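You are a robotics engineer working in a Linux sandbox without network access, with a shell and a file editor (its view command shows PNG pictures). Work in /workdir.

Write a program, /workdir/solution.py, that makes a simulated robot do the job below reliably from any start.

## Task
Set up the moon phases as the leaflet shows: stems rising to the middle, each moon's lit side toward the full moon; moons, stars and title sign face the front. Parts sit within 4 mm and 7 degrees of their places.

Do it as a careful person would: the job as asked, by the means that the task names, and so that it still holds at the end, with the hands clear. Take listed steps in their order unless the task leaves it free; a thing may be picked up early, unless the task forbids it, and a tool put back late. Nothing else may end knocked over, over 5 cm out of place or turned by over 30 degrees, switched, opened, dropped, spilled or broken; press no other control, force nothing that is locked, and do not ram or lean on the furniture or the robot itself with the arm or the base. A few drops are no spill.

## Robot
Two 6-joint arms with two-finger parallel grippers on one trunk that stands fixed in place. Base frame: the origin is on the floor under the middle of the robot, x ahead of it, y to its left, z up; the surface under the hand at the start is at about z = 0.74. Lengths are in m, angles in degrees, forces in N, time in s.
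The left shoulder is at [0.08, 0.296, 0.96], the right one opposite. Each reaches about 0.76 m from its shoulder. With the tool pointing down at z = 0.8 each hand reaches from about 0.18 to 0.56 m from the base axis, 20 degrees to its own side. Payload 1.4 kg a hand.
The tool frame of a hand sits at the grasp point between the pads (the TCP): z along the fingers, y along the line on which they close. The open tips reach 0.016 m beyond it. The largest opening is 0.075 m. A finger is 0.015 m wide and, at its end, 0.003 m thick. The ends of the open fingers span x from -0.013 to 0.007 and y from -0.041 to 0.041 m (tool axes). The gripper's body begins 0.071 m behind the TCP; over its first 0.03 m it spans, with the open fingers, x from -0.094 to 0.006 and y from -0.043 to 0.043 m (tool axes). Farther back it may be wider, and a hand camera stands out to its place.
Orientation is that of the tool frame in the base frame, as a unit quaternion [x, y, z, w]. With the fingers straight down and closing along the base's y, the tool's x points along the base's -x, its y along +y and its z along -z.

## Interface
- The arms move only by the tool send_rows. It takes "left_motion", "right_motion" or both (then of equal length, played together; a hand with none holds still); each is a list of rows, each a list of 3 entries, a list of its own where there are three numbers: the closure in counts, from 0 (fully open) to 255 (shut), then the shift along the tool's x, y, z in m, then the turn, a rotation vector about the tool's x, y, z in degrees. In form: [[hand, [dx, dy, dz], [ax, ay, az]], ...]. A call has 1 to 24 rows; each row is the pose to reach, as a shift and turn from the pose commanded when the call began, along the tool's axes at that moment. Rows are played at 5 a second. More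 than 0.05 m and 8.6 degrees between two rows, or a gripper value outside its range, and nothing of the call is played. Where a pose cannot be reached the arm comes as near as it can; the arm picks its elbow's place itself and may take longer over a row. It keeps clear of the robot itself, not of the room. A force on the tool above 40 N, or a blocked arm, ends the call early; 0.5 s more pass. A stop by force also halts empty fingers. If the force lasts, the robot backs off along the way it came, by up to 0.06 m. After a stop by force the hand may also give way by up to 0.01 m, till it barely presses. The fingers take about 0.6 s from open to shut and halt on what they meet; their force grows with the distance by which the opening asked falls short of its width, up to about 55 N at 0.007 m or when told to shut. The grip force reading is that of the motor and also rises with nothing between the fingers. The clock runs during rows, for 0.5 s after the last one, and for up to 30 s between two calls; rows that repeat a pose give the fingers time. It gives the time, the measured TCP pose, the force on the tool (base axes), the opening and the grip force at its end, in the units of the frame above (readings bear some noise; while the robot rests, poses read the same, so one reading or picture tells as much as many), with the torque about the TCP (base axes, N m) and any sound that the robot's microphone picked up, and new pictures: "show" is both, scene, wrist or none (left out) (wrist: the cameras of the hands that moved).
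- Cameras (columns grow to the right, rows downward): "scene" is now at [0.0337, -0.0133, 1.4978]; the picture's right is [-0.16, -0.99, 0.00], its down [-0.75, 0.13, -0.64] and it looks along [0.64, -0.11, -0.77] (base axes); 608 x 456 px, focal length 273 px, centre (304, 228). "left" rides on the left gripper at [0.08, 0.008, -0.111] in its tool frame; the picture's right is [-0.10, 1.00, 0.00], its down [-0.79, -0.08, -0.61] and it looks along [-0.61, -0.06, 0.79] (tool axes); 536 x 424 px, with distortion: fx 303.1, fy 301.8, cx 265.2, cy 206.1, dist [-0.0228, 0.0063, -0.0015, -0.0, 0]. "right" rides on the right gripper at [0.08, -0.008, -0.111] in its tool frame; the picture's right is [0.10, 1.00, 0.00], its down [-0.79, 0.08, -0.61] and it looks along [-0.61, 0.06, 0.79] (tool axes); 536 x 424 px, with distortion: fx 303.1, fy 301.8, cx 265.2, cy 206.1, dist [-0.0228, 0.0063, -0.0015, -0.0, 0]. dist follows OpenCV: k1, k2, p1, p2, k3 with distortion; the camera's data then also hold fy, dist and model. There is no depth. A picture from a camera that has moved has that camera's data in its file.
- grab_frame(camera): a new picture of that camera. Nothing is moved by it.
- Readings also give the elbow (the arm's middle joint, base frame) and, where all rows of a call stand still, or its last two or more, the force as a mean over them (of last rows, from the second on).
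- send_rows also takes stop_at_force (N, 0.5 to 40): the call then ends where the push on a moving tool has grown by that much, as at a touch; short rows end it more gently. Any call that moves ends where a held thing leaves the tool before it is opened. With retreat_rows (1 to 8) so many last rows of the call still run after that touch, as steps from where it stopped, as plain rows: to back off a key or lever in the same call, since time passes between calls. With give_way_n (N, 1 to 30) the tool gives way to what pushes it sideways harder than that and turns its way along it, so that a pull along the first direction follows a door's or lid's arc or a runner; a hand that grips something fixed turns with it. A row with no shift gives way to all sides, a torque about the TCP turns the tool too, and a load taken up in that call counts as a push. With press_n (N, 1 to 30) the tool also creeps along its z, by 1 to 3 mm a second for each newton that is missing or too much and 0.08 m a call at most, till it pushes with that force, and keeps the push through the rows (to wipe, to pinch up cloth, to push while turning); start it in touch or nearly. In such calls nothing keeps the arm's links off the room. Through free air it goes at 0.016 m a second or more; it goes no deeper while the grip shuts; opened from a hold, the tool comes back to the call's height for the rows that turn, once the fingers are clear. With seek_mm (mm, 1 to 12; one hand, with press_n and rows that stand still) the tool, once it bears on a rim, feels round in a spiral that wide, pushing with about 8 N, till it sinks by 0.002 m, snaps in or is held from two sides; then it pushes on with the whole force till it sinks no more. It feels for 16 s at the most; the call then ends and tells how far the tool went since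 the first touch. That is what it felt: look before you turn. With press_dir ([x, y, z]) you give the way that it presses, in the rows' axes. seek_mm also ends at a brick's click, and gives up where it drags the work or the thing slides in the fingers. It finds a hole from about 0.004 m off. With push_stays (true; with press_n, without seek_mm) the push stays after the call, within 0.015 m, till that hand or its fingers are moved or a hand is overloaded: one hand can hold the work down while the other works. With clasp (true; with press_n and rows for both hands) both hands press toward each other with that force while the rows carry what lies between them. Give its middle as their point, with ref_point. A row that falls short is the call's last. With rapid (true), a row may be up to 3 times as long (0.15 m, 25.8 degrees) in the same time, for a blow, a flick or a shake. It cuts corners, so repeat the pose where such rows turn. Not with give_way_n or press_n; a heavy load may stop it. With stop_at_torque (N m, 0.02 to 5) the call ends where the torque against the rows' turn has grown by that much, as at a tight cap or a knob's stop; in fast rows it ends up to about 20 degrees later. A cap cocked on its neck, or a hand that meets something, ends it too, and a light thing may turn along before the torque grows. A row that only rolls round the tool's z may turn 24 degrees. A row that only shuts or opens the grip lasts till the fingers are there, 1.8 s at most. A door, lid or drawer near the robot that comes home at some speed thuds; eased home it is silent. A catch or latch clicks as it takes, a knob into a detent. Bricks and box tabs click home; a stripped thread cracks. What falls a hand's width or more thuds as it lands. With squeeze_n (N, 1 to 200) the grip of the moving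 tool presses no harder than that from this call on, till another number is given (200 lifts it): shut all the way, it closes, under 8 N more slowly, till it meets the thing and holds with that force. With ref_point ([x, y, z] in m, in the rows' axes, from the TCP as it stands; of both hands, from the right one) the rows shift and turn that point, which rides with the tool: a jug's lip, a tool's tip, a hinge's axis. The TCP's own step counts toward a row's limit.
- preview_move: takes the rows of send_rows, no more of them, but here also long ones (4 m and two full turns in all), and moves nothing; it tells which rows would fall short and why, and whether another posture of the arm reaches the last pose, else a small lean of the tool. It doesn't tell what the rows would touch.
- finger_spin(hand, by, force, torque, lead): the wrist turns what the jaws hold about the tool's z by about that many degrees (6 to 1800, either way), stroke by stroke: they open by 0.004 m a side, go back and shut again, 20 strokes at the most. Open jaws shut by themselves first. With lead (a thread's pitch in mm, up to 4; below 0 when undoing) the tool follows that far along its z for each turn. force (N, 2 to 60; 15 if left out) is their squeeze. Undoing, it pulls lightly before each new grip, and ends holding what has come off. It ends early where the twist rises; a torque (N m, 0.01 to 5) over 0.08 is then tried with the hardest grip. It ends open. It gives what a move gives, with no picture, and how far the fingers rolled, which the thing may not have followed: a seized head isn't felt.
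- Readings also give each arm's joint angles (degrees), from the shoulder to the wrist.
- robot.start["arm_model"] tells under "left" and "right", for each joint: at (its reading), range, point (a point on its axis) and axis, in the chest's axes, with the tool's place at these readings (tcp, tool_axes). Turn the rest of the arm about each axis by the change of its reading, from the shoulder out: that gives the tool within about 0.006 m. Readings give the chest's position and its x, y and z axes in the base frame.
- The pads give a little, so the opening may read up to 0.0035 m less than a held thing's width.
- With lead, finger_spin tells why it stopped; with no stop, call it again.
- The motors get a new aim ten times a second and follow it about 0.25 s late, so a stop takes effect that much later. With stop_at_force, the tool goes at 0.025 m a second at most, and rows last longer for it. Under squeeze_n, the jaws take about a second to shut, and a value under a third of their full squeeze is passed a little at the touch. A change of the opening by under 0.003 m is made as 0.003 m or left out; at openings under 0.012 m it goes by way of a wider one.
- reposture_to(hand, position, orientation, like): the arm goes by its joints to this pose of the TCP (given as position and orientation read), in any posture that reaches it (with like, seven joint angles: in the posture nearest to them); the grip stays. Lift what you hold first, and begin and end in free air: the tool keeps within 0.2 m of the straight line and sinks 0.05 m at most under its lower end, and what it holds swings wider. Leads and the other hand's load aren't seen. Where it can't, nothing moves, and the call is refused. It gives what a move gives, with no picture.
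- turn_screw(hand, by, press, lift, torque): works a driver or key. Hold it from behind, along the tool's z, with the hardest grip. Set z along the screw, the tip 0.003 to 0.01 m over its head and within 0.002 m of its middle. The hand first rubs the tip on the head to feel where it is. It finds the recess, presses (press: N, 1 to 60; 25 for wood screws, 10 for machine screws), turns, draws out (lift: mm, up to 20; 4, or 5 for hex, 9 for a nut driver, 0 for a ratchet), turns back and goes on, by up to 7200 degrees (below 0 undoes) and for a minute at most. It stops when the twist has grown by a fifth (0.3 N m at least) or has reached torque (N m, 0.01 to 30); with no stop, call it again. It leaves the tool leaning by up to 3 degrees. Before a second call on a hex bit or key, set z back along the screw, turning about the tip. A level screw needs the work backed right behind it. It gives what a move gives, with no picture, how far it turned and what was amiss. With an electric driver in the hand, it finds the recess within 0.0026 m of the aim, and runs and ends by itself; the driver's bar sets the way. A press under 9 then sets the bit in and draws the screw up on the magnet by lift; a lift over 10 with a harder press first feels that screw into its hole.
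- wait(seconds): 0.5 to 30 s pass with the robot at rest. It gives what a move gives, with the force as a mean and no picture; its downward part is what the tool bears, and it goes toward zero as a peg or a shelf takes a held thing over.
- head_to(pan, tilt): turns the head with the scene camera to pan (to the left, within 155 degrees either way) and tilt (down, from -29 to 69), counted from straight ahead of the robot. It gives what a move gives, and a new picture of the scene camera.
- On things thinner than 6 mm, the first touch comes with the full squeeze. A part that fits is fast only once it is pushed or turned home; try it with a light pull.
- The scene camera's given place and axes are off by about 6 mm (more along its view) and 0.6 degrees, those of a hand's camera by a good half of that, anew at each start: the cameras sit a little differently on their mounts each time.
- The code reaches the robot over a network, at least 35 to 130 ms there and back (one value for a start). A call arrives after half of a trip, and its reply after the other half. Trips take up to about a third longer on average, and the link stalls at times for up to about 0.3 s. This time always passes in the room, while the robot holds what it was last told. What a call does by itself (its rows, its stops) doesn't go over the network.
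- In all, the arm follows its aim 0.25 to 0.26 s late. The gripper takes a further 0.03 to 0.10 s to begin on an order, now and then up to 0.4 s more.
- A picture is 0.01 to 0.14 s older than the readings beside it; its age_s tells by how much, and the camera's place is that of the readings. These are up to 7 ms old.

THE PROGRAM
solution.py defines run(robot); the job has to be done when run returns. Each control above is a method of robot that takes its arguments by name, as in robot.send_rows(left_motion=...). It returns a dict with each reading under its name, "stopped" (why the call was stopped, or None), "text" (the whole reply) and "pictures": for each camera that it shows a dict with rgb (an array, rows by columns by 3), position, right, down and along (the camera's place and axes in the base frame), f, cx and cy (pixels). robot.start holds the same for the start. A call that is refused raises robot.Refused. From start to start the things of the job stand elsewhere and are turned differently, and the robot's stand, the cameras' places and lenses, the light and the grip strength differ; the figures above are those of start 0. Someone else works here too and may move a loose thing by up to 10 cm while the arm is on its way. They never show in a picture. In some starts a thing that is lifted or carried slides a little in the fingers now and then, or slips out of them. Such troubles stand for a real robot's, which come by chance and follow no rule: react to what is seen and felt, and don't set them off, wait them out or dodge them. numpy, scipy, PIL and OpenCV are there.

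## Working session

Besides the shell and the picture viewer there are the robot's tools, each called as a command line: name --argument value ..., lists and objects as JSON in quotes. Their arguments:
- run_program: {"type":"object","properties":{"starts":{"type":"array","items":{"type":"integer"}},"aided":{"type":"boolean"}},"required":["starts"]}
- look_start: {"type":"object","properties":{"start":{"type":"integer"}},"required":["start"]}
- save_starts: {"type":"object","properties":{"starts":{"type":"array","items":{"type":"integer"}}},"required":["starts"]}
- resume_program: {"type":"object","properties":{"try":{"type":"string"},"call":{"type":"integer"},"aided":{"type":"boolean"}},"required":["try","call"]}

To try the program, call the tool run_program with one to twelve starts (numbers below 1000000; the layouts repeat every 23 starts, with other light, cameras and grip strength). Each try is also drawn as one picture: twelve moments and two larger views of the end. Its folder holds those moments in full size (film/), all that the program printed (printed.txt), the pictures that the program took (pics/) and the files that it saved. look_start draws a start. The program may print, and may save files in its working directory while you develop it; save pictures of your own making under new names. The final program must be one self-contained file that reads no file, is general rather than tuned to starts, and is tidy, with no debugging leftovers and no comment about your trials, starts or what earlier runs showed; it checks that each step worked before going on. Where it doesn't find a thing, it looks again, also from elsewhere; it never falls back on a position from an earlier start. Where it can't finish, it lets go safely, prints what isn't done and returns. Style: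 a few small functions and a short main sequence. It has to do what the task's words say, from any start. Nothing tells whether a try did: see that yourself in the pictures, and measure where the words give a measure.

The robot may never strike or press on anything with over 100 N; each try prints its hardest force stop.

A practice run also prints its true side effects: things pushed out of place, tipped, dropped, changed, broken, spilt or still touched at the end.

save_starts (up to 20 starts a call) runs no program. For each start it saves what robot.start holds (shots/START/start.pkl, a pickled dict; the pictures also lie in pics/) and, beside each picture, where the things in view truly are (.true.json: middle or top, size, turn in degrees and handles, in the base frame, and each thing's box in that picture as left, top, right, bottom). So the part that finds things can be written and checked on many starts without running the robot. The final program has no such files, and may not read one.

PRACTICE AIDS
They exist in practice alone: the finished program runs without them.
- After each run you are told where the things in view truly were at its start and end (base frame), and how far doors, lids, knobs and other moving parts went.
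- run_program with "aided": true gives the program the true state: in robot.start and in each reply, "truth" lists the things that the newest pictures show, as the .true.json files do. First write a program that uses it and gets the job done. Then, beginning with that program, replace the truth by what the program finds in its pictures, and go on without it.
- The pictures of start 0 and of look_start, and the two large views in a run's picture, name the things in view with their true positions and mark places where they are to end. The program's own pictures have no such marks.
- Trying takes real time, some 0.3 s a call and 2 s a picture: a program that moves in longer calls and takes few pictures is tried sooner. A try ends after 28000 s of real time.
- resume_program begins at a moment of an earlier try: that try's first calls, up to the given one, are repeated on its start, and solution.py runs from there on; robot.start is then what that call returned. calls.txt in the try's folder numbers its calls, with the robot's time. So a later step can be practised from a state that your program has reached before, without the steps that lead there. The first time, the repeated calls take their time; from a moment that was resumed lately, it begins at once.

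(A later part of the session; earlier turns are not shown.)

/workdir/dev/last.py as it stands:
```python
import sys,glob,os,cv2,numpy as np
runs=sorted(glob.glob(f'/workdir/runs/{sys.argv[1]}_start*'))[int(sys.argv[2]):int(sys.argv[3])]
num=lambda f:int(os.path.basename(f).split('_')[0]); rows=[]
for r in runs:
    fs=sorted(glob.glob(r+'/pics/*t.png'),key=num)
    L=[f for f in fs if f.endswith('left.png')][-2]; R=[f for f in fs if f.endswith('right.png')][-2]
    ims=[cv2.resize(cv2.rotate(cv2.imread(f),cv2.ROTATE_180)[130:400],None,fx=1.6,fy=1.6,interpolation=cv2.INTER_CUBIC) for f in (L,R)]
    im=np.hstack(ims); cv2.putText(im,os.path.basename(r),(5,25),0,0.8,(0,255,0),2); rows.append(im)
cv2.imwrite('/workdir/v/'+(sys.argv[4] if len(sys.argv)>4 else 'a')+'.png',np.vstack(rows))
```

View /workdir/v/a.png

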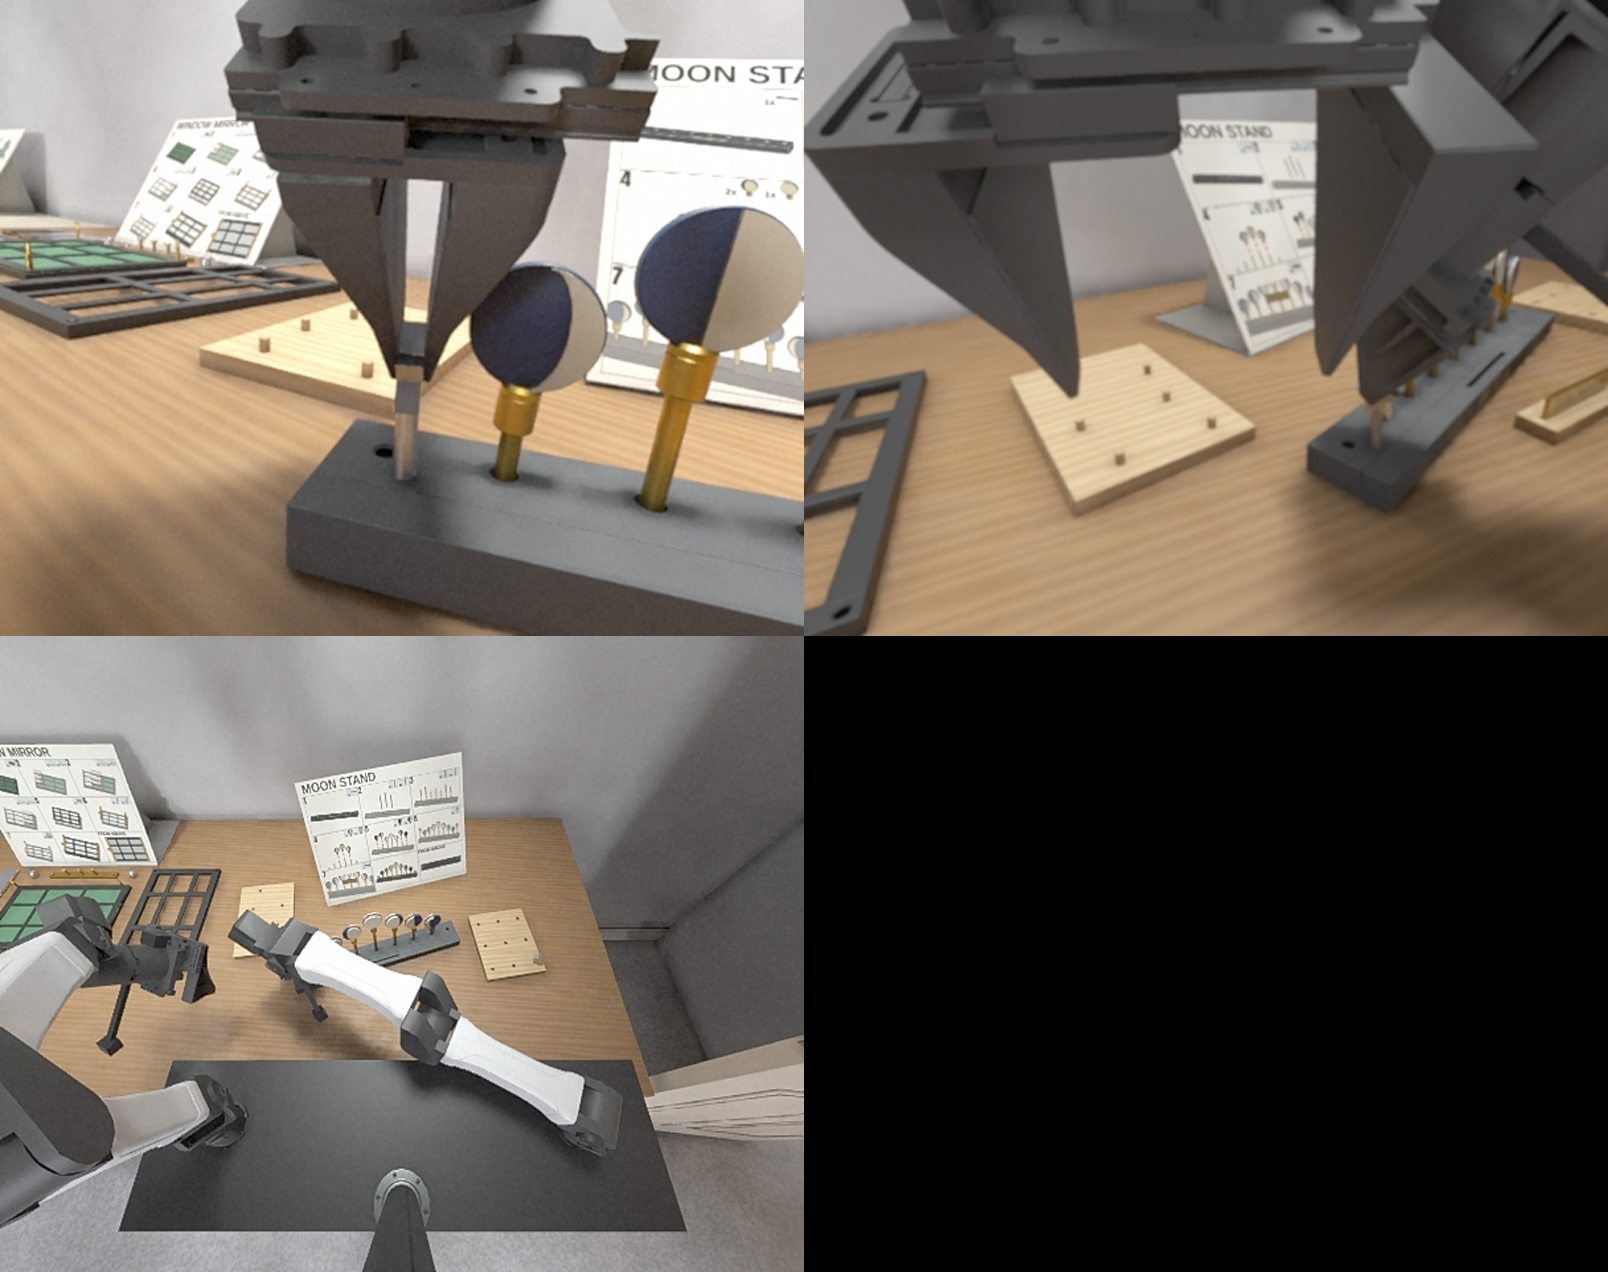

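run_program --starts '[500008,500009,500010,500011,500012,500013,500014,500015,500016,500017,500018,500019]'

```text
start 500008: the program ran to its end; ended at 1310 s after 967 calls; force stops 0; side effects: none; picture: runs/087_start500008/film.png
truly, at the start (base frame, m): slate stand middle [0.48, -0.078, 0.753], turned -86.0 degrees; shortest stem middle [0.392, -0.425, 0.769], turned 92.0 degrees; crescent moon middle [0.488, 0.221, 0.783], turned -76.0 degrees; short stem middle [0.455, -0.368, 0.78], turned 92.0 degrees; half moon middle [0.591, 0.304, 0.783], turned 104.0 degrees; tall stem middle [0.524, -0.476, 0.791], turned 92.0 degrees; gibbous moon middle [0.413, 0.274, 0.783], turned -76.0 degrees; tallest stem middle [0.522, -0.421, 0.802], turned 92.0 degrees; full moon middle [0.529, 0.304, 0.783], turned -76.0 degrees; tall stem middle [0.459, -0.478, 0.791], turned 92.0 degrees; gibbous moon middle [0.549, 0.226, 0.783], turned 104.0 degrees; short stem middle [0.52, -0.366, 0.78], turned 92.0 degrees; half moon middle [0.432, 0.197, 0.783], turned 104.0 degrees; shortest stem middle [0.39, -0.37, 0.769], turned 92.0 degrees; crescent moon middle [0.469, 0.299, 0.783], turned -76.0 degrees; star pin middle [0.394, -0.48, 0.772], turned -88.0 degrees
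truly, at the end (base frame, m): slate stand middle [0.422, -0.005, 0.753], turned -70.0 degrees; shortest stem middle [0.481, -0.142, 0.773], turned 148.0 degrees; crescent moon middle [0.381, 0.138, 0.815], turned -69.0 degrees; short stem middle [0.465, -0.095, 0.784], turned 80.0 degrees; half moon middle [0.398, 0.091, 0.837], turned -70.0 degrees; tall stem middle [0.414, 0.045, 0.795], turned 150.0 degrees; gibbous moon middle [0.414, 0.045, 0.858], turned -69.0 degrees; tallest stem middle [0.431, -0.002, 0.806], turned 149.0 degrees; full moon middle [0.431, -0.002, 0.88], turned -70.0 degrees; tall stem middle [0.448, -0.049, 0.795], turned 148.0 degrees; gibbous moon middle [0.448, -0.049, 0.858], turned 109.0 degrees; short stem middle [0.397, 0.092, 0.784], turned 96.0 degrees; half moon middle [0.464, -0.094, 0.837], turned 110.0 degrees; shortest stem middle [0.38, 0.139, 0.773], turned 112.0 degrees; crescent moon middle [0.48, -0.141, 0.815], turned 110.0 degrees; star pin middle [0.497, -0.185, 0.776], turned -70.0 degrees

start 500009: the program ran to its end; ended at 1432 s after 1087 calls; force stops 0; side effects: none; picture: runs/087_start500009/film.png
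truly, at the start (base frame, m): slate stand middle [0.565, -0.045, 0.753], turned 89.0 degrees; shortest stem middle [0.361, -0.404, 0.769], turned 100.0 degrees; crescent moon middle [0.329, 0.261, 0.783], turned -87.0 degrees; short stem middle [0.415, -0.339, 0.78], turned 100.0 degrees; half moon middle [0.446, 0.322, 0.783], turned 93.0 degrees; tall stem middle [0.499, -0.435, 0.791], turned 100.0 degrees; gibbous moon middle [0.265, 0.328, 0.783], turned -87.0 degrees; tallest stem middle [0.489, -0.381, 0.802], turned 100.0 degrees; full moon middle [0.385, 0.334, 0.783], turned -87.0 degrees; tall stem middle [0.435, -0.447, 0.791], turned 100.0 degrees; gibbous moon middle [0.389, 0.254, 0.783], turned 93.0 degrees; short stem middle [0.479, -0.327, 0.78], turned 100.0 degrees; half moon middle [0.269, 0.248, 0.783], turned 93.0 degrees; shortest stem middle [0.351, -0.35, 0.769], turned 100.0 degrees; crescent moon middle [0.325, 0.341, 0.783], turned -87.0 degrees; star pin middle [0.371, -0.458, 0.772], turned -80.0 degrees
truly, at the end (base frame, m): slate stand middle [0.418, -0.024, 0.753], turned -68.0 degrees; shortest stem middle [0.483, -0.159, 0.773], turned 131.0 degrees; crescent moon middle [0.483, -0.158, 0.815], turned 112.0 degrees; short stem middle [0.464, -0.113, 0.784], turned 137.0 degrees; half moon middle [0.464, -0.112, 0.837], turned 112.0 degrees; tall stem middle [0.408, 0.026, 0.795], turned 162.0 degrees; gibbous moon middle [0.445, -0.066, 0.858], turned 112.0 degrees; tallest stem middle [0.427, -0.02, 0.806], turned 153.0 degrees; full moon middle [0.427, -0.02, 0.88], turned 112.0 degrees; tall stem middle [0.446, -0.066, 0.795], turned 151.0 degrees; gibbous moon middle [0.408, 0.026, 0.858], turned -68.0 degrees;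 short stem middle [0.39, 0.072, 0.784], turned 87.0 degrees; half moon middle [0.39, 0.071, 0.837], turned -68.0 degrees; shortest stem middle [0.371, 0.119, 0.773], turned 113.0 degrees; crescent moon middle [0.371, 0.117, 0.815], turned -67.0 degrees; star pin middle [0.5, -0.201, 0.776], turned -68.0 degrees

start 500010: the program ran to its end; ended at 1459 s after 1097 calls; force stops 0; side effects: none; picture: runs/087_start500010/film.png
truly, at the start (base frame, m): slate stand middle [0.236, -0.057, 0.753], turned 107.0 degrees; shortest stem middle [0.401, -0.342, 0.769], turned 115.0 degrees; crescent moon middle [0.43, 0.314, 0.783], turned -109.0 degrees; half moon middle [0.561, 0.328, 0.783], turned 71.0 degrees; tall stem middle [0.542, -0.337, 0.791], turned 115.0 degrees; gibbous moon middle [0.386, 0.389, 0.783], turned 78.0 degrees; tallest stem middle [0.519, -0.287, 0.802], turned 115.0 degrees; full moon middle [0.509, 0.362, 0.783], turned -109.0 degrees; tall stem middle [0.483, -0.364, 0.791], turned 115.0 degrees; gibbous moon middle [0.484, 0.286, 0.783], turned 71.0 degrees; short stem middle [0.495, -0.237, 0.78], turned 115.0 degrees; half moon middle [0.38, 0.31, 0.783], turned 102.0 degrees; shortest stem middle [0.378, -0.292, 0.769], turned 115.0 degrees; crescent moon middle [0.456, 0.39, 0.783], turned -109.0 degrees; star pin middle [0.425, -0.392, 0.772], turned -65.0 degrees; star pin middle [0.46, -0.315, 0.772], turned -65.0 degrees
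truly, at the end (base frame, m): slate stand middle [0.34, -0.006, 0.753], turned -88.0 degrees; shortest stem middle [0.354, -0.156, 0.773], turned 151.0 degrees; crescent moon middle [0.354, -0.154, 0.815], turned 91.0 degrees; short stem middle [0.353, -0.106, 0.784], turned 160.0 degrees; half moon middle [0.353, -0.105, 0.837], turned 91.0 degrees; tall stem middle [0.348, 0.044, 0.795], turned -178.0 degrees; gibbous moon middle [0.349, 0.044, 0.858], turned -87.0 degrees; tallest stem middle [0.35, -0.006, 0.806], turned 147.0 degrees; full moon middle [0.35, -0.006, 0.88], turned -88.0 degrees; tall stem middle [0.351, -0.056, 0.795], turned 158.0 degrees; gibbous moon middle [0.351, -0.056, 0.858], turned 92.0 degrees; short stem middle [0.347, 0.093, 0.784], turned 161.0 degrees; half moon middle [0.347, 0.092, 0.837], turned -88.0 degrees; shortest stem middle [0.346, 0.143, 0.773], turned -173.0 degrees; crescent moon middle [0.345, 0.142, 0.815], turned -89.0 degrees; star pin middle [0.356, -0.201, 0.776], turned 93.0 degrees

start 500011: the program ran to its end; ended at 1384 s after 1022 calls; force stops 0; side effects: none; picture: runs/087_start500011/film.png
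truly, at the start (base frame, m): slate stand middle [0.512, 0.049, 0.753], turned -76.0 degrees; shortest stem middle [0.338, -0.289, 0.769], turned 97.0 degrees; crescent moon middle [0.467, 0.341, 0.783], turned 70.0 degrees; short stem middle [0.396, -0.227, 0.78], turned 97.0 degrees; half moon middle [0.559, 0.458, 0.783], turned 114.0 degrees; tall stem middle [0.473, -0.329, 0.791], turned 97.0 degrees; gibbous moon middle [0.388, 0.4, 0.783], turned -66.0 degrees; tallest stem middle [0.467, -0.274, 0.802], turned 97.0 degrees; full moon middle [0.498, 0.448, 0.783], turned -66.0 degrees; tall stem middle [0.409, -0.336, 0.791], turned 97.0 degrees; gibbous moon middle [0.534, 0.39, 0.783], turned 149.0 degrees; short stem middle [0.461, -0.22, 0.78], turned 97.0 degrees; half moon middle [0.402, 0.334, 0.783], turned 138.0 degrees; shortest stem middle [0.332, -0.235, 0.769], turned 97.0 degrees; crescent moon middle [0.439, 0.433, 0.783], turned -66.0 degrees; star pin middle [0.344, -0.344, 0.772], turned -83.0 degrees
truly, at the end (base frame, m): slate stand middle [0.446, 0.054, 0.753], turned -80.0 degrees; shortest stem middle [0.482, -0.091, 0.773], turned 175.0 degrees; crescent moon middle [0.482, -0.09, 0.815], turned 100.0 degrees; short stem middle [0.474, -0.042, 0.784], turned 127.0 degrees; half moon middle [0.474, -0.041, 0.837], turned 100.0 degrees; tall stem middle [0.447, 0.105, 0.795], turned 130.0 degrees; gibbous moon middle [0.447, 0.105, 0.858], turned -79.0 degrees; tallest stem middle [0.456, 0.056, 0.806], turned 134.0 degrees; full moon middle [0.456, 0.056, 0.88], turned -79.0 degrees; tall stem middle [0.465, 0.007, 0.795], turned 139.0 degrees; gibbous moon middle [0.465, 0.007, 0.858], turned 101.0 degrees; short stem middle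 [0.438, 0.154, 0.784], turned 149.0 degrees; half moon middle [0.438, 0.152, 0.837], turned -80.0 degrees; shortest stem middle [0.429, 0.203, 0.773], turned 161.0 degrees; crescent moon middle [0.43, 0.202, 0.815], turned -79.0 degrees; star pin middle [0.491, -0.136, 0.776], turned 99.0 degrees

start 500012: the program ran to its end; ended at 1339 s after 1016 calls; force stops 0; side effects: none; picture: runs/087_start500012/film.png
truly, at the start (base frame, m): slate stand middle [0.522, -0.041, 0.753], turned 103.0 degrees; shortest stem middle [0.428, -0.392, 0.769], turned 87.0 degrees; crescent moon middle [0.474, 0.272, 0.783], turned -97.0 degrees; short stem middle [0.496, -0.341, 0.78], turned 87.0 degrees; half moon middle [0.6, 0.312, 0.783], turned 83.0 degrees; tall stem middle [0.554, -0.454, 0.791], turned 87.0 degrees; gibbous moon middle [0.423, 0.349, 0.783], turned -97.0 degrees; tallest stem middle [0.558, -0.399, 0.802], turned 87.0 degrees; tall stem middle [0.489, -0.451, 0.791], turned 87.0 degrees; gibbous moon middle [0.532, 0.255, 0.783], turned 83.0 degrees; short stem middle [0.561, -0.344, 0.78], turned 87.0 degrees; half moon middle [0.413, 0.269, 0.783], turned 83.0 degrees; shortest stem middle [0.431, -0.337, 0.769], turned 87.0 degrees; crescent moon middle [0.484, 0.351, 0.783], turned -97.0 degrees; star pin middle [0.425, -0.447, 0.772], turned -93.0 degrees; star pin middle [0.493, -0.396, 0.772], turned -93.0 degrees
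truly, at the end (base frame, m): slate stand middle [0.404, -0.025, 0.753], turned -83.0 degrees; shortest stem middle [0.431, -0.173, 0.773], turned 88.0 degrees; crescent moon middle [0.431, -0.171, 0.815], turned 98.0 degrees; short stem middle [0.425, -0.123, 0.784], turned 164.0 degrees; half moon middle [0.425, -0.122, 0.837], turned 97.0 degrees; tall stem middle [0.408, 0.026, 0.795], turned 137.0 degrees; gibbous moon middle [0.42, -0.074, 0.858], turned 97.0 degrees; tallest stem middle [0.414, -0.024, 0.806], turned 138.0 degrees; full moon middle [0.414, -0.024, 0.88], turned -83.0 degrees; tall stem middle [0.42, -0.074, 0.795], turned 123.0 degrees; gibbous moon middle [0.408, 0.026, 0.858], turned -82.0 degrees; short stem middle [0.402, 0.075, 0.784], turned 147.0 degrees; half moon middle [0.402, 0.073, 0.837], turned -83.0 degrees; shortest stem middle [0.397, 0.125, 0.773], turned 98.0 degrees; crescent moon middle [0.396, 0.123, 0.815], turned -81.0 degrees; star pin middle [0.436, -0.218, 0.776], turned 96.0 degrees

start 500013: the program ran to its end; ended at 1524 s after 1080 calls; force stops 0; side effects: none; picture: runs/087_start500013/film.png
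truly, at the start (base frame, m): slate stand middle [0.336, 0.068, 0.753], turned 84.0 degrees; shortest stem middle [0.514, -0.356, 0.769], turned 89.0 degrees; crescent moon middle [0.546, 0.237, 0.783], turned -57.0 degrees; short stem middle [0.579, -0.302, 0.78], turned 89.0 degrees; half moon middle [0.616, 0.348, 0.783], turned 123.0 degrees; tall stem middle [0.643, -0.412, 0.791], turned 89.0 degrees; gibbous moon middle [0.437, 0.27, 0.783], turned 23.0 degrees; tallest stem middle [0.644, -0.357, 0.802], turned 89.0 degrees; full moon middle [0.558, 0.328, 0.783], turned -57.0 degrees; tall stem middle [0.578, -0.412, 0.791], turned 89.0 degrees; gibbous moon middle [0.601, 0.261, 0.783], turned 123.0 degrees; short stem middle [0.644, -0.302, 0.78], turned 89.0 degrees; half moon middle [0.501, 0.196, 0.783], turned 123.0 degrees; shortest stem middle [0.514, -0.301, 0.769], turned 89.0 degrees; crescent moon middle [0.502, 0.304, 0.783], turned -57.0 degrees; star pin middle [0.513, -0.411, 0.772], turned -91.0 degrees
truly, at the end (base frame, m): slate stand middle [0.347, -0.068, 0.753], turned -90.0 degrees; shortest stem middle [0.356, -0.217, 0.773], turned 134.0 degrees; crescent moon middle [0.358, 0.081, 0.815], turned -89.0 degrees; short stem middle [0.356, -0.167, 0.784], turned 113.0 degrees; half moon middle [0.357, -0.166, 0.837], turned 90.0 degrees; tall stem middle [0.357, -0.018, 0.795], turned 87.0 degrees; gibbous moon middle [0.356, -0.117, 0.858], turned 90.0 degrees; tallest stem middle [0.357, -0.068, 0.806], turned 130.0 degrees; full moon middle [0.357, -0.067, 0.88], turned -89.0 degrees; tall stem middle [0.356, -0.118, 0.795], turned 178.0 degrees; gibbous moon middle [0.357, -0.018, 0.858], turned -91.0 degrees; short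 stem middle [0.358, 0.032, 0.784], turned 129.0 degrees; half moon middle [0.357, 0.031, 0.837], turned -91.0 degrees; shortest stem middle [0.358, 0.082, 0.773], turned 91.0 degrees; crescent moon middle [0.356, -0.216, 0.815], turned 89.0 degrees; star pin middle [0.356, -0.263, 0.776], turned -91.0 degrees

start 500014: the program ran to its end; ended at 1399 s after 1074 calls; force stops 0; side effects: none; picture: runs/087_start500014/film.png
truly, at the start (base frame, m): slate stand middle [0.284, 0.096, 0.753], turned -96.0 degrees; shortest stem middle [0.472, -0.321, 0.769], turned 85.0 degrees; crescent moon middle [0.439, 0.317, 0.783], turned -90.0 degrees; short stem middle [0.541, -0.272, 0.78], turned 85.0 degrees; half moon middle [0.556, 0.394, 0.783], turned 2.0 degrees; tall stem middle [0.597, -0.387, 0.791], turned 85.0 degrees; gibbous moon middle [0.366, 0.4, 0.783], turned 19.0 degrees; tallest stem middle [0.601, -0.332, 0.802], turned 85.0 degrees; full moon middle [0.498, 0.387, 0.783], turned -90.0 degrees; tall stem middle [0.532, -0.382, 0.791], turned 85.0 degrees; gibbous moon middle [0.499, 0.307, 0.783], turned 90.0 degrees; short stem middle [0.606, -0.277, 0.78], turned 85.0 degrees; half moon middle [0.379, 0.307, 0.783], turned 90.0 degrees; crescent moon middle [0.429, 0.384, 0.783], turned 8.0 degrees; star pin middle [0.467, -0.376, 0.772], turned -95.0 degrees; star pin middle [0.537, -0.327, 0.772], turned -95.0 degrees
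truly, at the end (base frame, m): slate stand middle [0.317, 0.023, 0.753], turned -89.0 degrees; shortest stem middle [0.329, -0.126, 0.773], turned 133.0 degrees; crescent moon middle [0.324, 0.172, 0.815], turned -89.0 degrees; short stem middle [0.328, -0.076, 0.784], turned 117.0 degrees; half moon middle [0.324, 0.122, 0.837], turned -88.0 degrees; tall stem middle [0.326, 0.073, 0.795], turned 152.0 degrees; gibbous moon middle [0.326, 0.073, 0.858], turned -88.0 degrees; tallest stem middle [0.327, 0.024, 0.806], turned 141.0 degrees; full moon middle [0.327, 0.024, 0.88], turned -89.0 degrees; tall stem middle [0.327, -0.026, 0.795], turned 140.0 degrees; gibbous moon middle [0.327, -0.026, 0.858], turned 91.0 degrees; short stem middle [0.325, 0.123, 0.784], turned 140.0 degrees; half moon middle [0.328, -0.075, 0.837], turned 92.0 degrees; shortest stem middle [0.324, 0.173, 0.773], turned 152.0 degrees; crescent moon middle [0.329, -0.125, 0.815], turned 90.0 degrees; star pin middle [0.33, -0.171, 0.776], turned -88.0 degrees

start 500015: the program ran to its end; ended at 1493 s after 1099 calls; force stops 0; side effects: none; picture: runs/087_start500015/film.png
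truly, at the start (base frame, m): slate stand middle [0.487, 0.054, 0.753], turned -92.0 degrees; shortest stem middle [0.433, -0.298, 0.769], turned 82.0 degrees; crescent moon middle [0.511, 0.366, 0.783], turned -78.0 degrees; short stem middle [0.505, -0.252, 0.78], turned 82.0 degrees; half moon middle [0.618, 0.445, 0.783], turned 102.0 degrees; tall stem middle [0.554, -0.37, 0.791], turned 82.0 degrees; gibbous moon middle [0.438, 0.423, 0.783], turned -78.0 degrees; tallest stem middle [0.561, -0.316, 0.802], turned 82.0 degrees; full moon middle [0.567, 0.47, 0.783], turned -100.0 degrees; tall stem middle [0.489, -0.361, 0.791], turned 82.0 degrees; gibbous moon middle [0.572, 0.369, 0.783], turned 102.0 degrees; short stem middle [0.569, -0.261, 0.78], turned 82.0 degrees; half moon middle [0.445, 0.359, 0.783], turned 132.0 degrees; shortest stem middle [0.441, -0.243, 0.769], turned 82.0 degrees; crescent moon middle [0.495, 0.445, 0.783], turned -78.0 degrees; star pin middle [0.425, -0.352, 0.772], turned -98.0 degrees
truly, at the end (base frame, m): slate stand middle [0.414, 0.042, 0.753], turned -74.0 degrees; shortest stem middle [0.466, -0.1, 0.773], turned 101.0 degrees; crescent moon middle [0.382, 0.186, 0.815], turned -73.0 degrees; short stem middle [0.452, -0.051, 0.784], turned 146.0 degrees; half moon middle [0.451, -0.05, 0.837], turned 105.0 degrees; tall stem middle [0.41, 0.092, 0.795], turned 140.0 degrees; gibbous moon middle [0.41, 0.092, 0.858], turned -74.0 degrees; tallest stem middle [0.424, 0.045, 0.806], turned 126.0 degrees; full moon middle [0.424, 0.045, 0.88], turned -74.0 degrees; tall stem middle [0.438, -0.004, 0.795], turned 129.0 degrees; gibbous moon middle [0.437, -0.002, 0.859], turned 106.0 degrees; short stem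 middle [0.396, 0.14, 0.784], turned 138.0 degrees; half moon middle [0.396, 0.139, 0.837], turned -74.0 degrees; shortest stem middle [0.382, 0.188, 0.773], turned 131.0 degrees; crescent moon middle [0.465, -0.099, 0.815], turned 106.0 degrees; star pin middle [0.478, -0.143, 0.776], turned -74.0 degrees

start 500016: the program ran to its end; ended at 1300 s after 963 calls; force stops 0; side effects: none; picture: runs/087_start500016/film.png
truly, at the start (base frame, m): slate stand middle [0.425, -0.031, 0.753], turned 15.0 degrees; shortest stem middle [0.423, -0.393, 0.769], turned 88.0 degrees; crescent moon middle [0.41, 0.213, 0.783], turned -100.0 degrees; short stem middle [0.49, -0.34, 0.78], turned 88.0 degrees; half moon middle [0.543, 0.262, 0.783], turned 78.0 degrees; tall stem middle [0.551, -0.452, 0.791], turned 88.0 degrees; gibbous moon middle [0.362, 0.291, 0.783], turned -100.0 degrees; tallest stem middle [0.553, -0.397, 0.802], turned 88.0 degrees; full moon middle [0.48, 0.272, 0.783], turned -100.0 degrees; tall stem middle [0.486, -0.45, 0.791], turned 88.0 degrees; gibbous moon middle [0.467, 0.193, 0.783], turned 80.0 degrees; short stem middle [0.555, -0.342, 0.78], turned 88.0 degrees; half moon middle [0.349, 0.213, 0.783], turned 80.0 degrees; shortest stem middle [0.425, -0.338, 0.769], turned 88.0 degrees; crescent moon middle [0.423, 0.291, 0.783], turned -100.0 degrees; star pin middle [0.421, -0.448, 0.772], turned -92.0 degrees
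truly, at the end (base frame, m): slate stand middle [0.36, -0.082, 0.753], turned -90.0 degrees; shortest stem middle [0.37, -0.231, 0.773], turned 81.0 degrees; crescent moon middle [0.37, -0.23, 0.815], turned 89.0 degrees; short stem middle [0.37, -0.181, 0.784], turned 120.0 degrees; half moon middle [0.37, -0.18, 0.837], turned 90.0 degrees; tall stem middle [0.37, -0.032, 0.795], turned 160.0 degrees; gibbous moon middle [0.37, -0.13, 0.859], turned 90.0 degrees; tallest stem middle [0.37, -0.082, 0.806], turned 141.0 degrees; full moon middle [0.37, -0.082, 0.88], turned 89.0 degrees; tall stem middle [0.37, -0.131, 0.795], turned 91.0 degrees; gibbous moon middle [0.37, -0.032, 0.858], turned -90.0 degrees; short stem middle [0.37, 0.018, 0.784], turned 140.0 degrees; half moon middle [0.37, 0.017, 0.837], turned -89.0 degrees; shortest stem middle [0.371, 0.068, 0.773], turned 140.0 degrees; crescent moon middle [0.371, 0.067, 0.815], turned -89.0 degrees; star pin middle [0.37, -0.277, 0.776], turned -90.0 degrees

start 500017: the program ran to its end; ended at 1335 s after 1019 calls; force stops 0; side effects: none; picture: runs/087_start500017/film.png
truly, at the start (base frame, m): slate stand middle [0.439, 0.105, 0.753], turned 13.0 degrees; shortest stem middle [0.533, -0.335, 0.769], turned 116.0 degrees; crescent moon middle [0.51, 0.331, 0.783], turned -103.0 degrees; short stem middle [0.568, -0.257, 0.78], turned 116.0 degrees; half moon middle [0.615, 0.421, 0.783], turned 98.0 degrees; tall stem middle [0.674, -0.328, 0.791], turned 116.0 degrees; gibbous moon middle [0.435, 0.411, 0.783], turned -82.0 degrees; tallest stem middle [0.65, -0.278, 0.802], turned 116.0 degrees; tall stem middle [0.616, -0.356, 0.791], turned 116.0 degrees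; gibbous moon middle [0.565, 0.348, 0.783], turned 98.0 degrees; short stem middle [0.626, -0.229, 0.78], turned 116.0 degrees; half moon middle [0.446, 0.332, 0.783], turned 98.0 degrees; shortest stem middle [0.509, -0.286, 0.769], turned 116.0 degrees; crescent moon middle [0.493, 0.429, 0.783], turned -82.0 degrees; star pin middle [0.557, -0.384, 0.772], turned -64.0 degrees; star pin middle [0.592, -0.307, 0.772], turned -64.0 degrees
truly, at the end (base frame, m): slate stand middle [0.366, -0.01, 0.753], turned -90.0 degrees; shortest stem middle [0.376, -0.16, 0.773], turned 122.0 degrees; crescent moon middle [0.376, -0.159, 0.815], turned 91.0 degrees; short stem middle [0.376, -0.11, 0.784], turned 175.0 degrees; half moon middle [0.376, -0.109, 0.837], turned 90.0 degrees; tall stem middle [0.376, 0.039, 0.795], turned 70.0 degrees; gibbous moon middle [0.376, -0.06, 0.858], turned 90.0 degrees; tallest stem middle [0.376, -0.01, 0.806], turned 151.0 degrees; full moon middle [0.377, -0.01, 0.88], turned -90.0 degrees; tall stem middle [0.376, -0.06, 0.795], turned 158.0 degrees; gibbous moon middle [0.376, 0.039, 0.858], turned -90.0 degrees; short stem middle [0.376, 0.089, 0.784], turned 139.0 degrees; half moon middle [0.376, 0.088, 0.837], turned -89.0 degrees; shortest stem middle [0.376, 0.139, 0.773], turned -179.0 degrees; crescent moon middle [0.376, 0.138, 0.815], turned -89.0 degrees; star pin middle [0.376, -0.205, 0.776], turned 89.0 degrees
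truly, parts that move: lounge door latch bolt slides from 0 (shut) to 12 (open) mm: -0 at the start, -0 to -0 on the way, -0 at the end

start 500018: the program ran to its end; ended at 1417 s after 1053 calls; force stops 0; side effects: none; picture: runs/087_start500018/film.png
truly, at the start (base frame, m): slate stand middle [0.5, -0.027, 0.753], turned -90.0 degrees; shortest stem middle [0.393, -0.394, 0.769], turned 98.0 degrees; crescent moon middle [0.478, 0.263, 0.783], turned -84.0 degrees; short stem middle [0.449, -0.33, 0.78], turned 98.0 degrees; half moon middle [0.592, 0.331, 0.783], turned 96.0 degrees; tall stem middle [0.529, -0.429, 0.791], turned 98.0 degrees; gibbous moon middle [0.411, 0.326, 0.783], turned -84.0 degrees; tallest stem middle [0.521, -0.375, 0.802], turned 98.0 degrees; full moon middle [0.537, 0.33, 0.783], turned -121.0 degrees; tall stem middle [0.465, -0.439, 0.791], turned 98.0 degrees; gibbous moon middle [0.539, 0.26, 0.783], turned 96.0 degrees; short stem middle [0.513, -0.321, 0.78], turned 98.0 degrees; half moon middle [0.402, 0.261, 0.783], turned 23.0 degrees; shortest stem middle [0.385, -0.339, 0.769], turned 98.0 degrees; crescent moon middle [0.469, 0.343, 0.783], turned -84.0 degrees; star pin middle [0.401, -0.448, 0.772], turned -82.0 degrees
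truly, at the end (base frame, m): slate stand middle [0.385, -0.012, 0.753], turned -76.0 degrees; shortest stem middle [0.432, -0.155, 0.773], turned 139.0 degrees; crescent moon middle [0.432, -0.153, 0.815], turned 104.0 degrees; short stem middle [0.419, -0.106, 0.784], turned 120.0 degrees; half moon middle [0.419, -0.105, 0.837], turned 104.0 degrees; tall stem middle [0.383, 0.039, 0.795], turned 141.0 degrees; gibbous moon middle [0.383, 0.039, 0.858], turned -75.0 degrees; tallest stem middle [0.395, -0.009, 0.806], turned 149.0 degrees; full moon middle [0.395, -0.01, 0.88], turned -75.0 degrees; tall stem middle [0.407, -0.058, 0.795], turned 128.0 degrees; gibbous moon middle [0.407, -0.057, 0.859], turned 104.0 degrees; short stem middle [0.37, 0.087, 0.784], turned 136.0 degrees; half moon middle [0.371, 0.086, 0.837], turned -75.0 degrees; shortest stem middle [0.358, 0.136, 0.773], turned 106.0 degrees; crescent moon middle [0.358, 0.134, 0.815], turned -76.0 degrees; star pin middle [0.443, -0.199, 0.776], turned 103.0 degrees

start 500019: the program ran to its end; ended at 1781 s after 1305 calls; force stops 2, the hardest at 40 N; side effects: none; picture: runs/087_start500019/film.png
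truly, at the start (base frame, m): slate stand middle [0.508, 0.054, 0.753], turned -84.0 degrees; shortest stem middle [0.404, -0.282, 0.769], turned 99.0 degrees; crescent moon middle [0.526, 0.338, 0.783], turned -82.0 degrees; half moon middle [0.638, 0.408, 0.783], turned 98.0 degrees; tall stem middle [0.541, -0.315, 0.791], turned 99.0 degrees; gibbous moon middle [0.448, 0.391, 0.783], turned 174.0 degrees; tallest stem middle [0.532, -0.261, 0.802], turned 99.0 degrees; full moon middle [0.563, 0.398, 0.783], turned -20.0 degrees; tall stem middle [0.477, -0.326, 0.791], turned 99.0 degrees; gibbous moon middle [0.587, 0.336, 0.783], turned 98.0 degrees; half moon middle [0.468, 0.32, 0.783], turned 98.0 degrees; shortest stem middle [0.395, -0.227, 0.769], turned 99.0 degrees; crescent moon middle [0.515, 0.417, 0.783], turned -82.0 degrees; star pin middle [0.413, -0.336, 0.772], turned -81.0 degrees; star pin middle [0.468, -0.271, 0.772], turned -81.0 degrees; title sign middle [0.349, 0.028, 0.76], turned -87.0 degrees
truly, at the end (base frame, m): slate stand middle [0.433, 0.06, 0.753], turned -72.0 degrees; shortest stem middle [0.489, -0.079, 0.773], turned 111.0 degrees; crescent moon middle [0.397, 0.204, 0.815], turned -73.0 degrees; short stem middle [0.473, -0.032, 0.784], turned 126.0 degrees; half moon middle [0.412, 0.157, 0.837], turned -71.0 degrees; tall stem middle [0.427, 0.111, 0.795], turned 155.0 degrees; gibbous moon middle [0.427, 0.111, 0.858], turned -72.0 degrees; tallest stem middle [0.443, 0.063, 0.806], turned 148.0 degrees; full moon middle [0.443, 0.063, 0.88], turned -72.0 degrees; tall stem middle [0.458, 0.016, 0.795], turned 141.0 degrees; gibbous moon middle [0.458, 0.016, 0.858], turned 109.0 degrees; short stem middle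 [0.412, 0.158, 0.784], turned 40.0 degrees; half moon middle [0.473, -0.03, 0.837], turned 109.0 degrees; shortest stem middle [0.396, 0.205, 0.773], turned 104.0 degrees; crescent moon middle [0.488, -0.078, 0.815], turned 108.0 degrees; star pin middle [0.503, -0.122, 0.776], turned 108.0 degrees
truly, parts that move: lounge door latch bolt slides from 0 (shut) to 12 (open) mm: -0 at the start, -0 to -0 on the way, -0 at the end
```

```bash
cd /workdir && for d in runs/087*; do echo "$d: printed $(wc -c < $d/printed.txt); scenes $(ls $d/pics | grep 'scene.png' | sed 's/_scene.png//' | sort -n | tr '\n' ' ')"; done; python dev/last.py 087 0 4 a; python dev/last.py 087 4 8 b; python dev/last.py 087 8 12 c
cat > dev/meas2.py <<'E'
src=open('/workdir/dev/meas.py').read()
import numpy as np
D={
500008:("422 -5 -70","c381 138 815 -69;h398 91 837 -70;g414 45 858 -69;f431 -2 880 -70;g448 -49 858 109;h464 -94 837 110;c480 -141 815 110;s497 -185 776 -70"),
500009:("418 -24 -68","c483 -158 815 112;h464 -112 837 112;g445 -66 858 112;f427 -20 880 112;g408 26 858 -68;h390 71 837 -68;c371 117 815 -67;s500 -201 776 -68"),
500010:("340 -6 -88","c354 -154 815 91;h353 -105 837 91;g349 44 858 -87;f350 -6 880 -88;g351 -56 858 92;h347 92 837 -88;c345 142 815 -89;s356 -201 776 93"),
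500011:("446 54 -80","c482 -90 815 100;h474 -41 837 100;g447 105 858 -79;f456 56 880 -79;g465 7 858 101;h438 152 837 -80;c430 202 815 -79;s491 -136 776 99"),
500012:("404 -25 -83","c431 -171 815 98;h425 -122 837 97;g420 -74 858 97;f414 -24 880 -83;g408 26 858 -82;h402 73 837 -83;c396 123 815 -81;s436 -218 776 96"),
500013:("347 -68 -90","c358 81 815 -89;h357 -166 837 90;g356 -117 858 90;f357 -67 880 -89;g357 -18 858 -91;h357 31 837 -91;c356 -216 815 89;s356 -263 776 -91"),
500014:("317 23 -89","c324 172 815 -89;h324 122 837 -88;g326 73 858 -88;f327 24 880 -89;g327 -26 858 91;h328 -75 837 92;c329 -125 815 90;s330 -171 776 -88"),
500015:("414 42 -74","c382 186 815 -73;h451 -50 837 105;g410 92 858 -74;f424 45 880 -74;g437 -2 859 106;h396 139 837 -74;c465 -99 815 106;s478 -143 776 -74"),
500016:("360 -82 -90","c370 -230 815 89;h370 -180 837 90;g370 -130 859 90;f370 -82 880 89;g370 -32 858 -90;h370 17 837 -89;c371 67 815 -89;s370 -277 776 -90"),
500017:("366 -10 -90","c376 -159 815 91;h376 -109 837 90;g376 -60 858 90;f377 -10 880 -90;g376 39 858 -90;h376 88 837 -89;c376 138 815 -89;s376 -205 776 89"),
500018:("385 -12 -76","c432 -153 815 104;h419 -105 837 104;g383 39 858 -75;f395 -10 880 -75;g407 -57 859 104;h371 86 837 -75;c358 134 815 -76;s443 -199 776 103"),
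500019:("433 60 -72","c397 204 815 -73;h412 157 837 -71;g427 111 858 -72;f443 63 880 -72;g458 16 858 109;h473 -30 837 109;c488 -78 815 108;s503 -122 776 108")}
exec(src[src.index('X=dict'):])
E
python dev/meas2.py
```

```text
runs/087_start500008: printed 0; scenes 000 005 031 061 062 
runs/087_start500009: printed 0; scenes 000 005 031 063 106 132 133 
runs/087_start500010: printed 0; scenes 000 005 031 088 114 115 
runs/087_start500011: printed 0; scenes 000 006 032 062 063 
runs/087_start500012: printed 0; scenes 000 006 032 074 106 107 
runs/087_start500013: printed 0; scenes 000 005 031 063 106 107 
runs/087_start500014: printed 0; scenes 000 005 031 056 057 
runs/087_start500015: printed 0; scenes 000 006 032 071 072 
runs/087_start500016: printed 0; scenes 000 006 032 074 075 
runs/087_start500017: printed 0; scenes 000 005 031 078 079 970 
runs/087_start500018: printed 0; scenes 000 005 031 065 066 933 946 
runs/087_start500019: printed 0; scenes 000 005 031 066 067 1082 
500008 max mm 3.1 max deg 1.0
500009 max mm 1.8 max deg 1.0
500010 max mm 2.3 max deg 1.0
500011 max mm 2.3 max deg 1.0
500012 max mm 2.5 max deg 2.0
500013 max mm 2.2 max deg 1.0
500014 max mm 2.0 max deg 1.0
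500015 max mm 3.0 max deg 1.0
500016 max mm 2.2 max deg 1.0
500017 max mm 2.0 max deg 1.0
500018 max mm 2.4 max deg 1.0
500019 max mm 2.1 max deg 1.0
```

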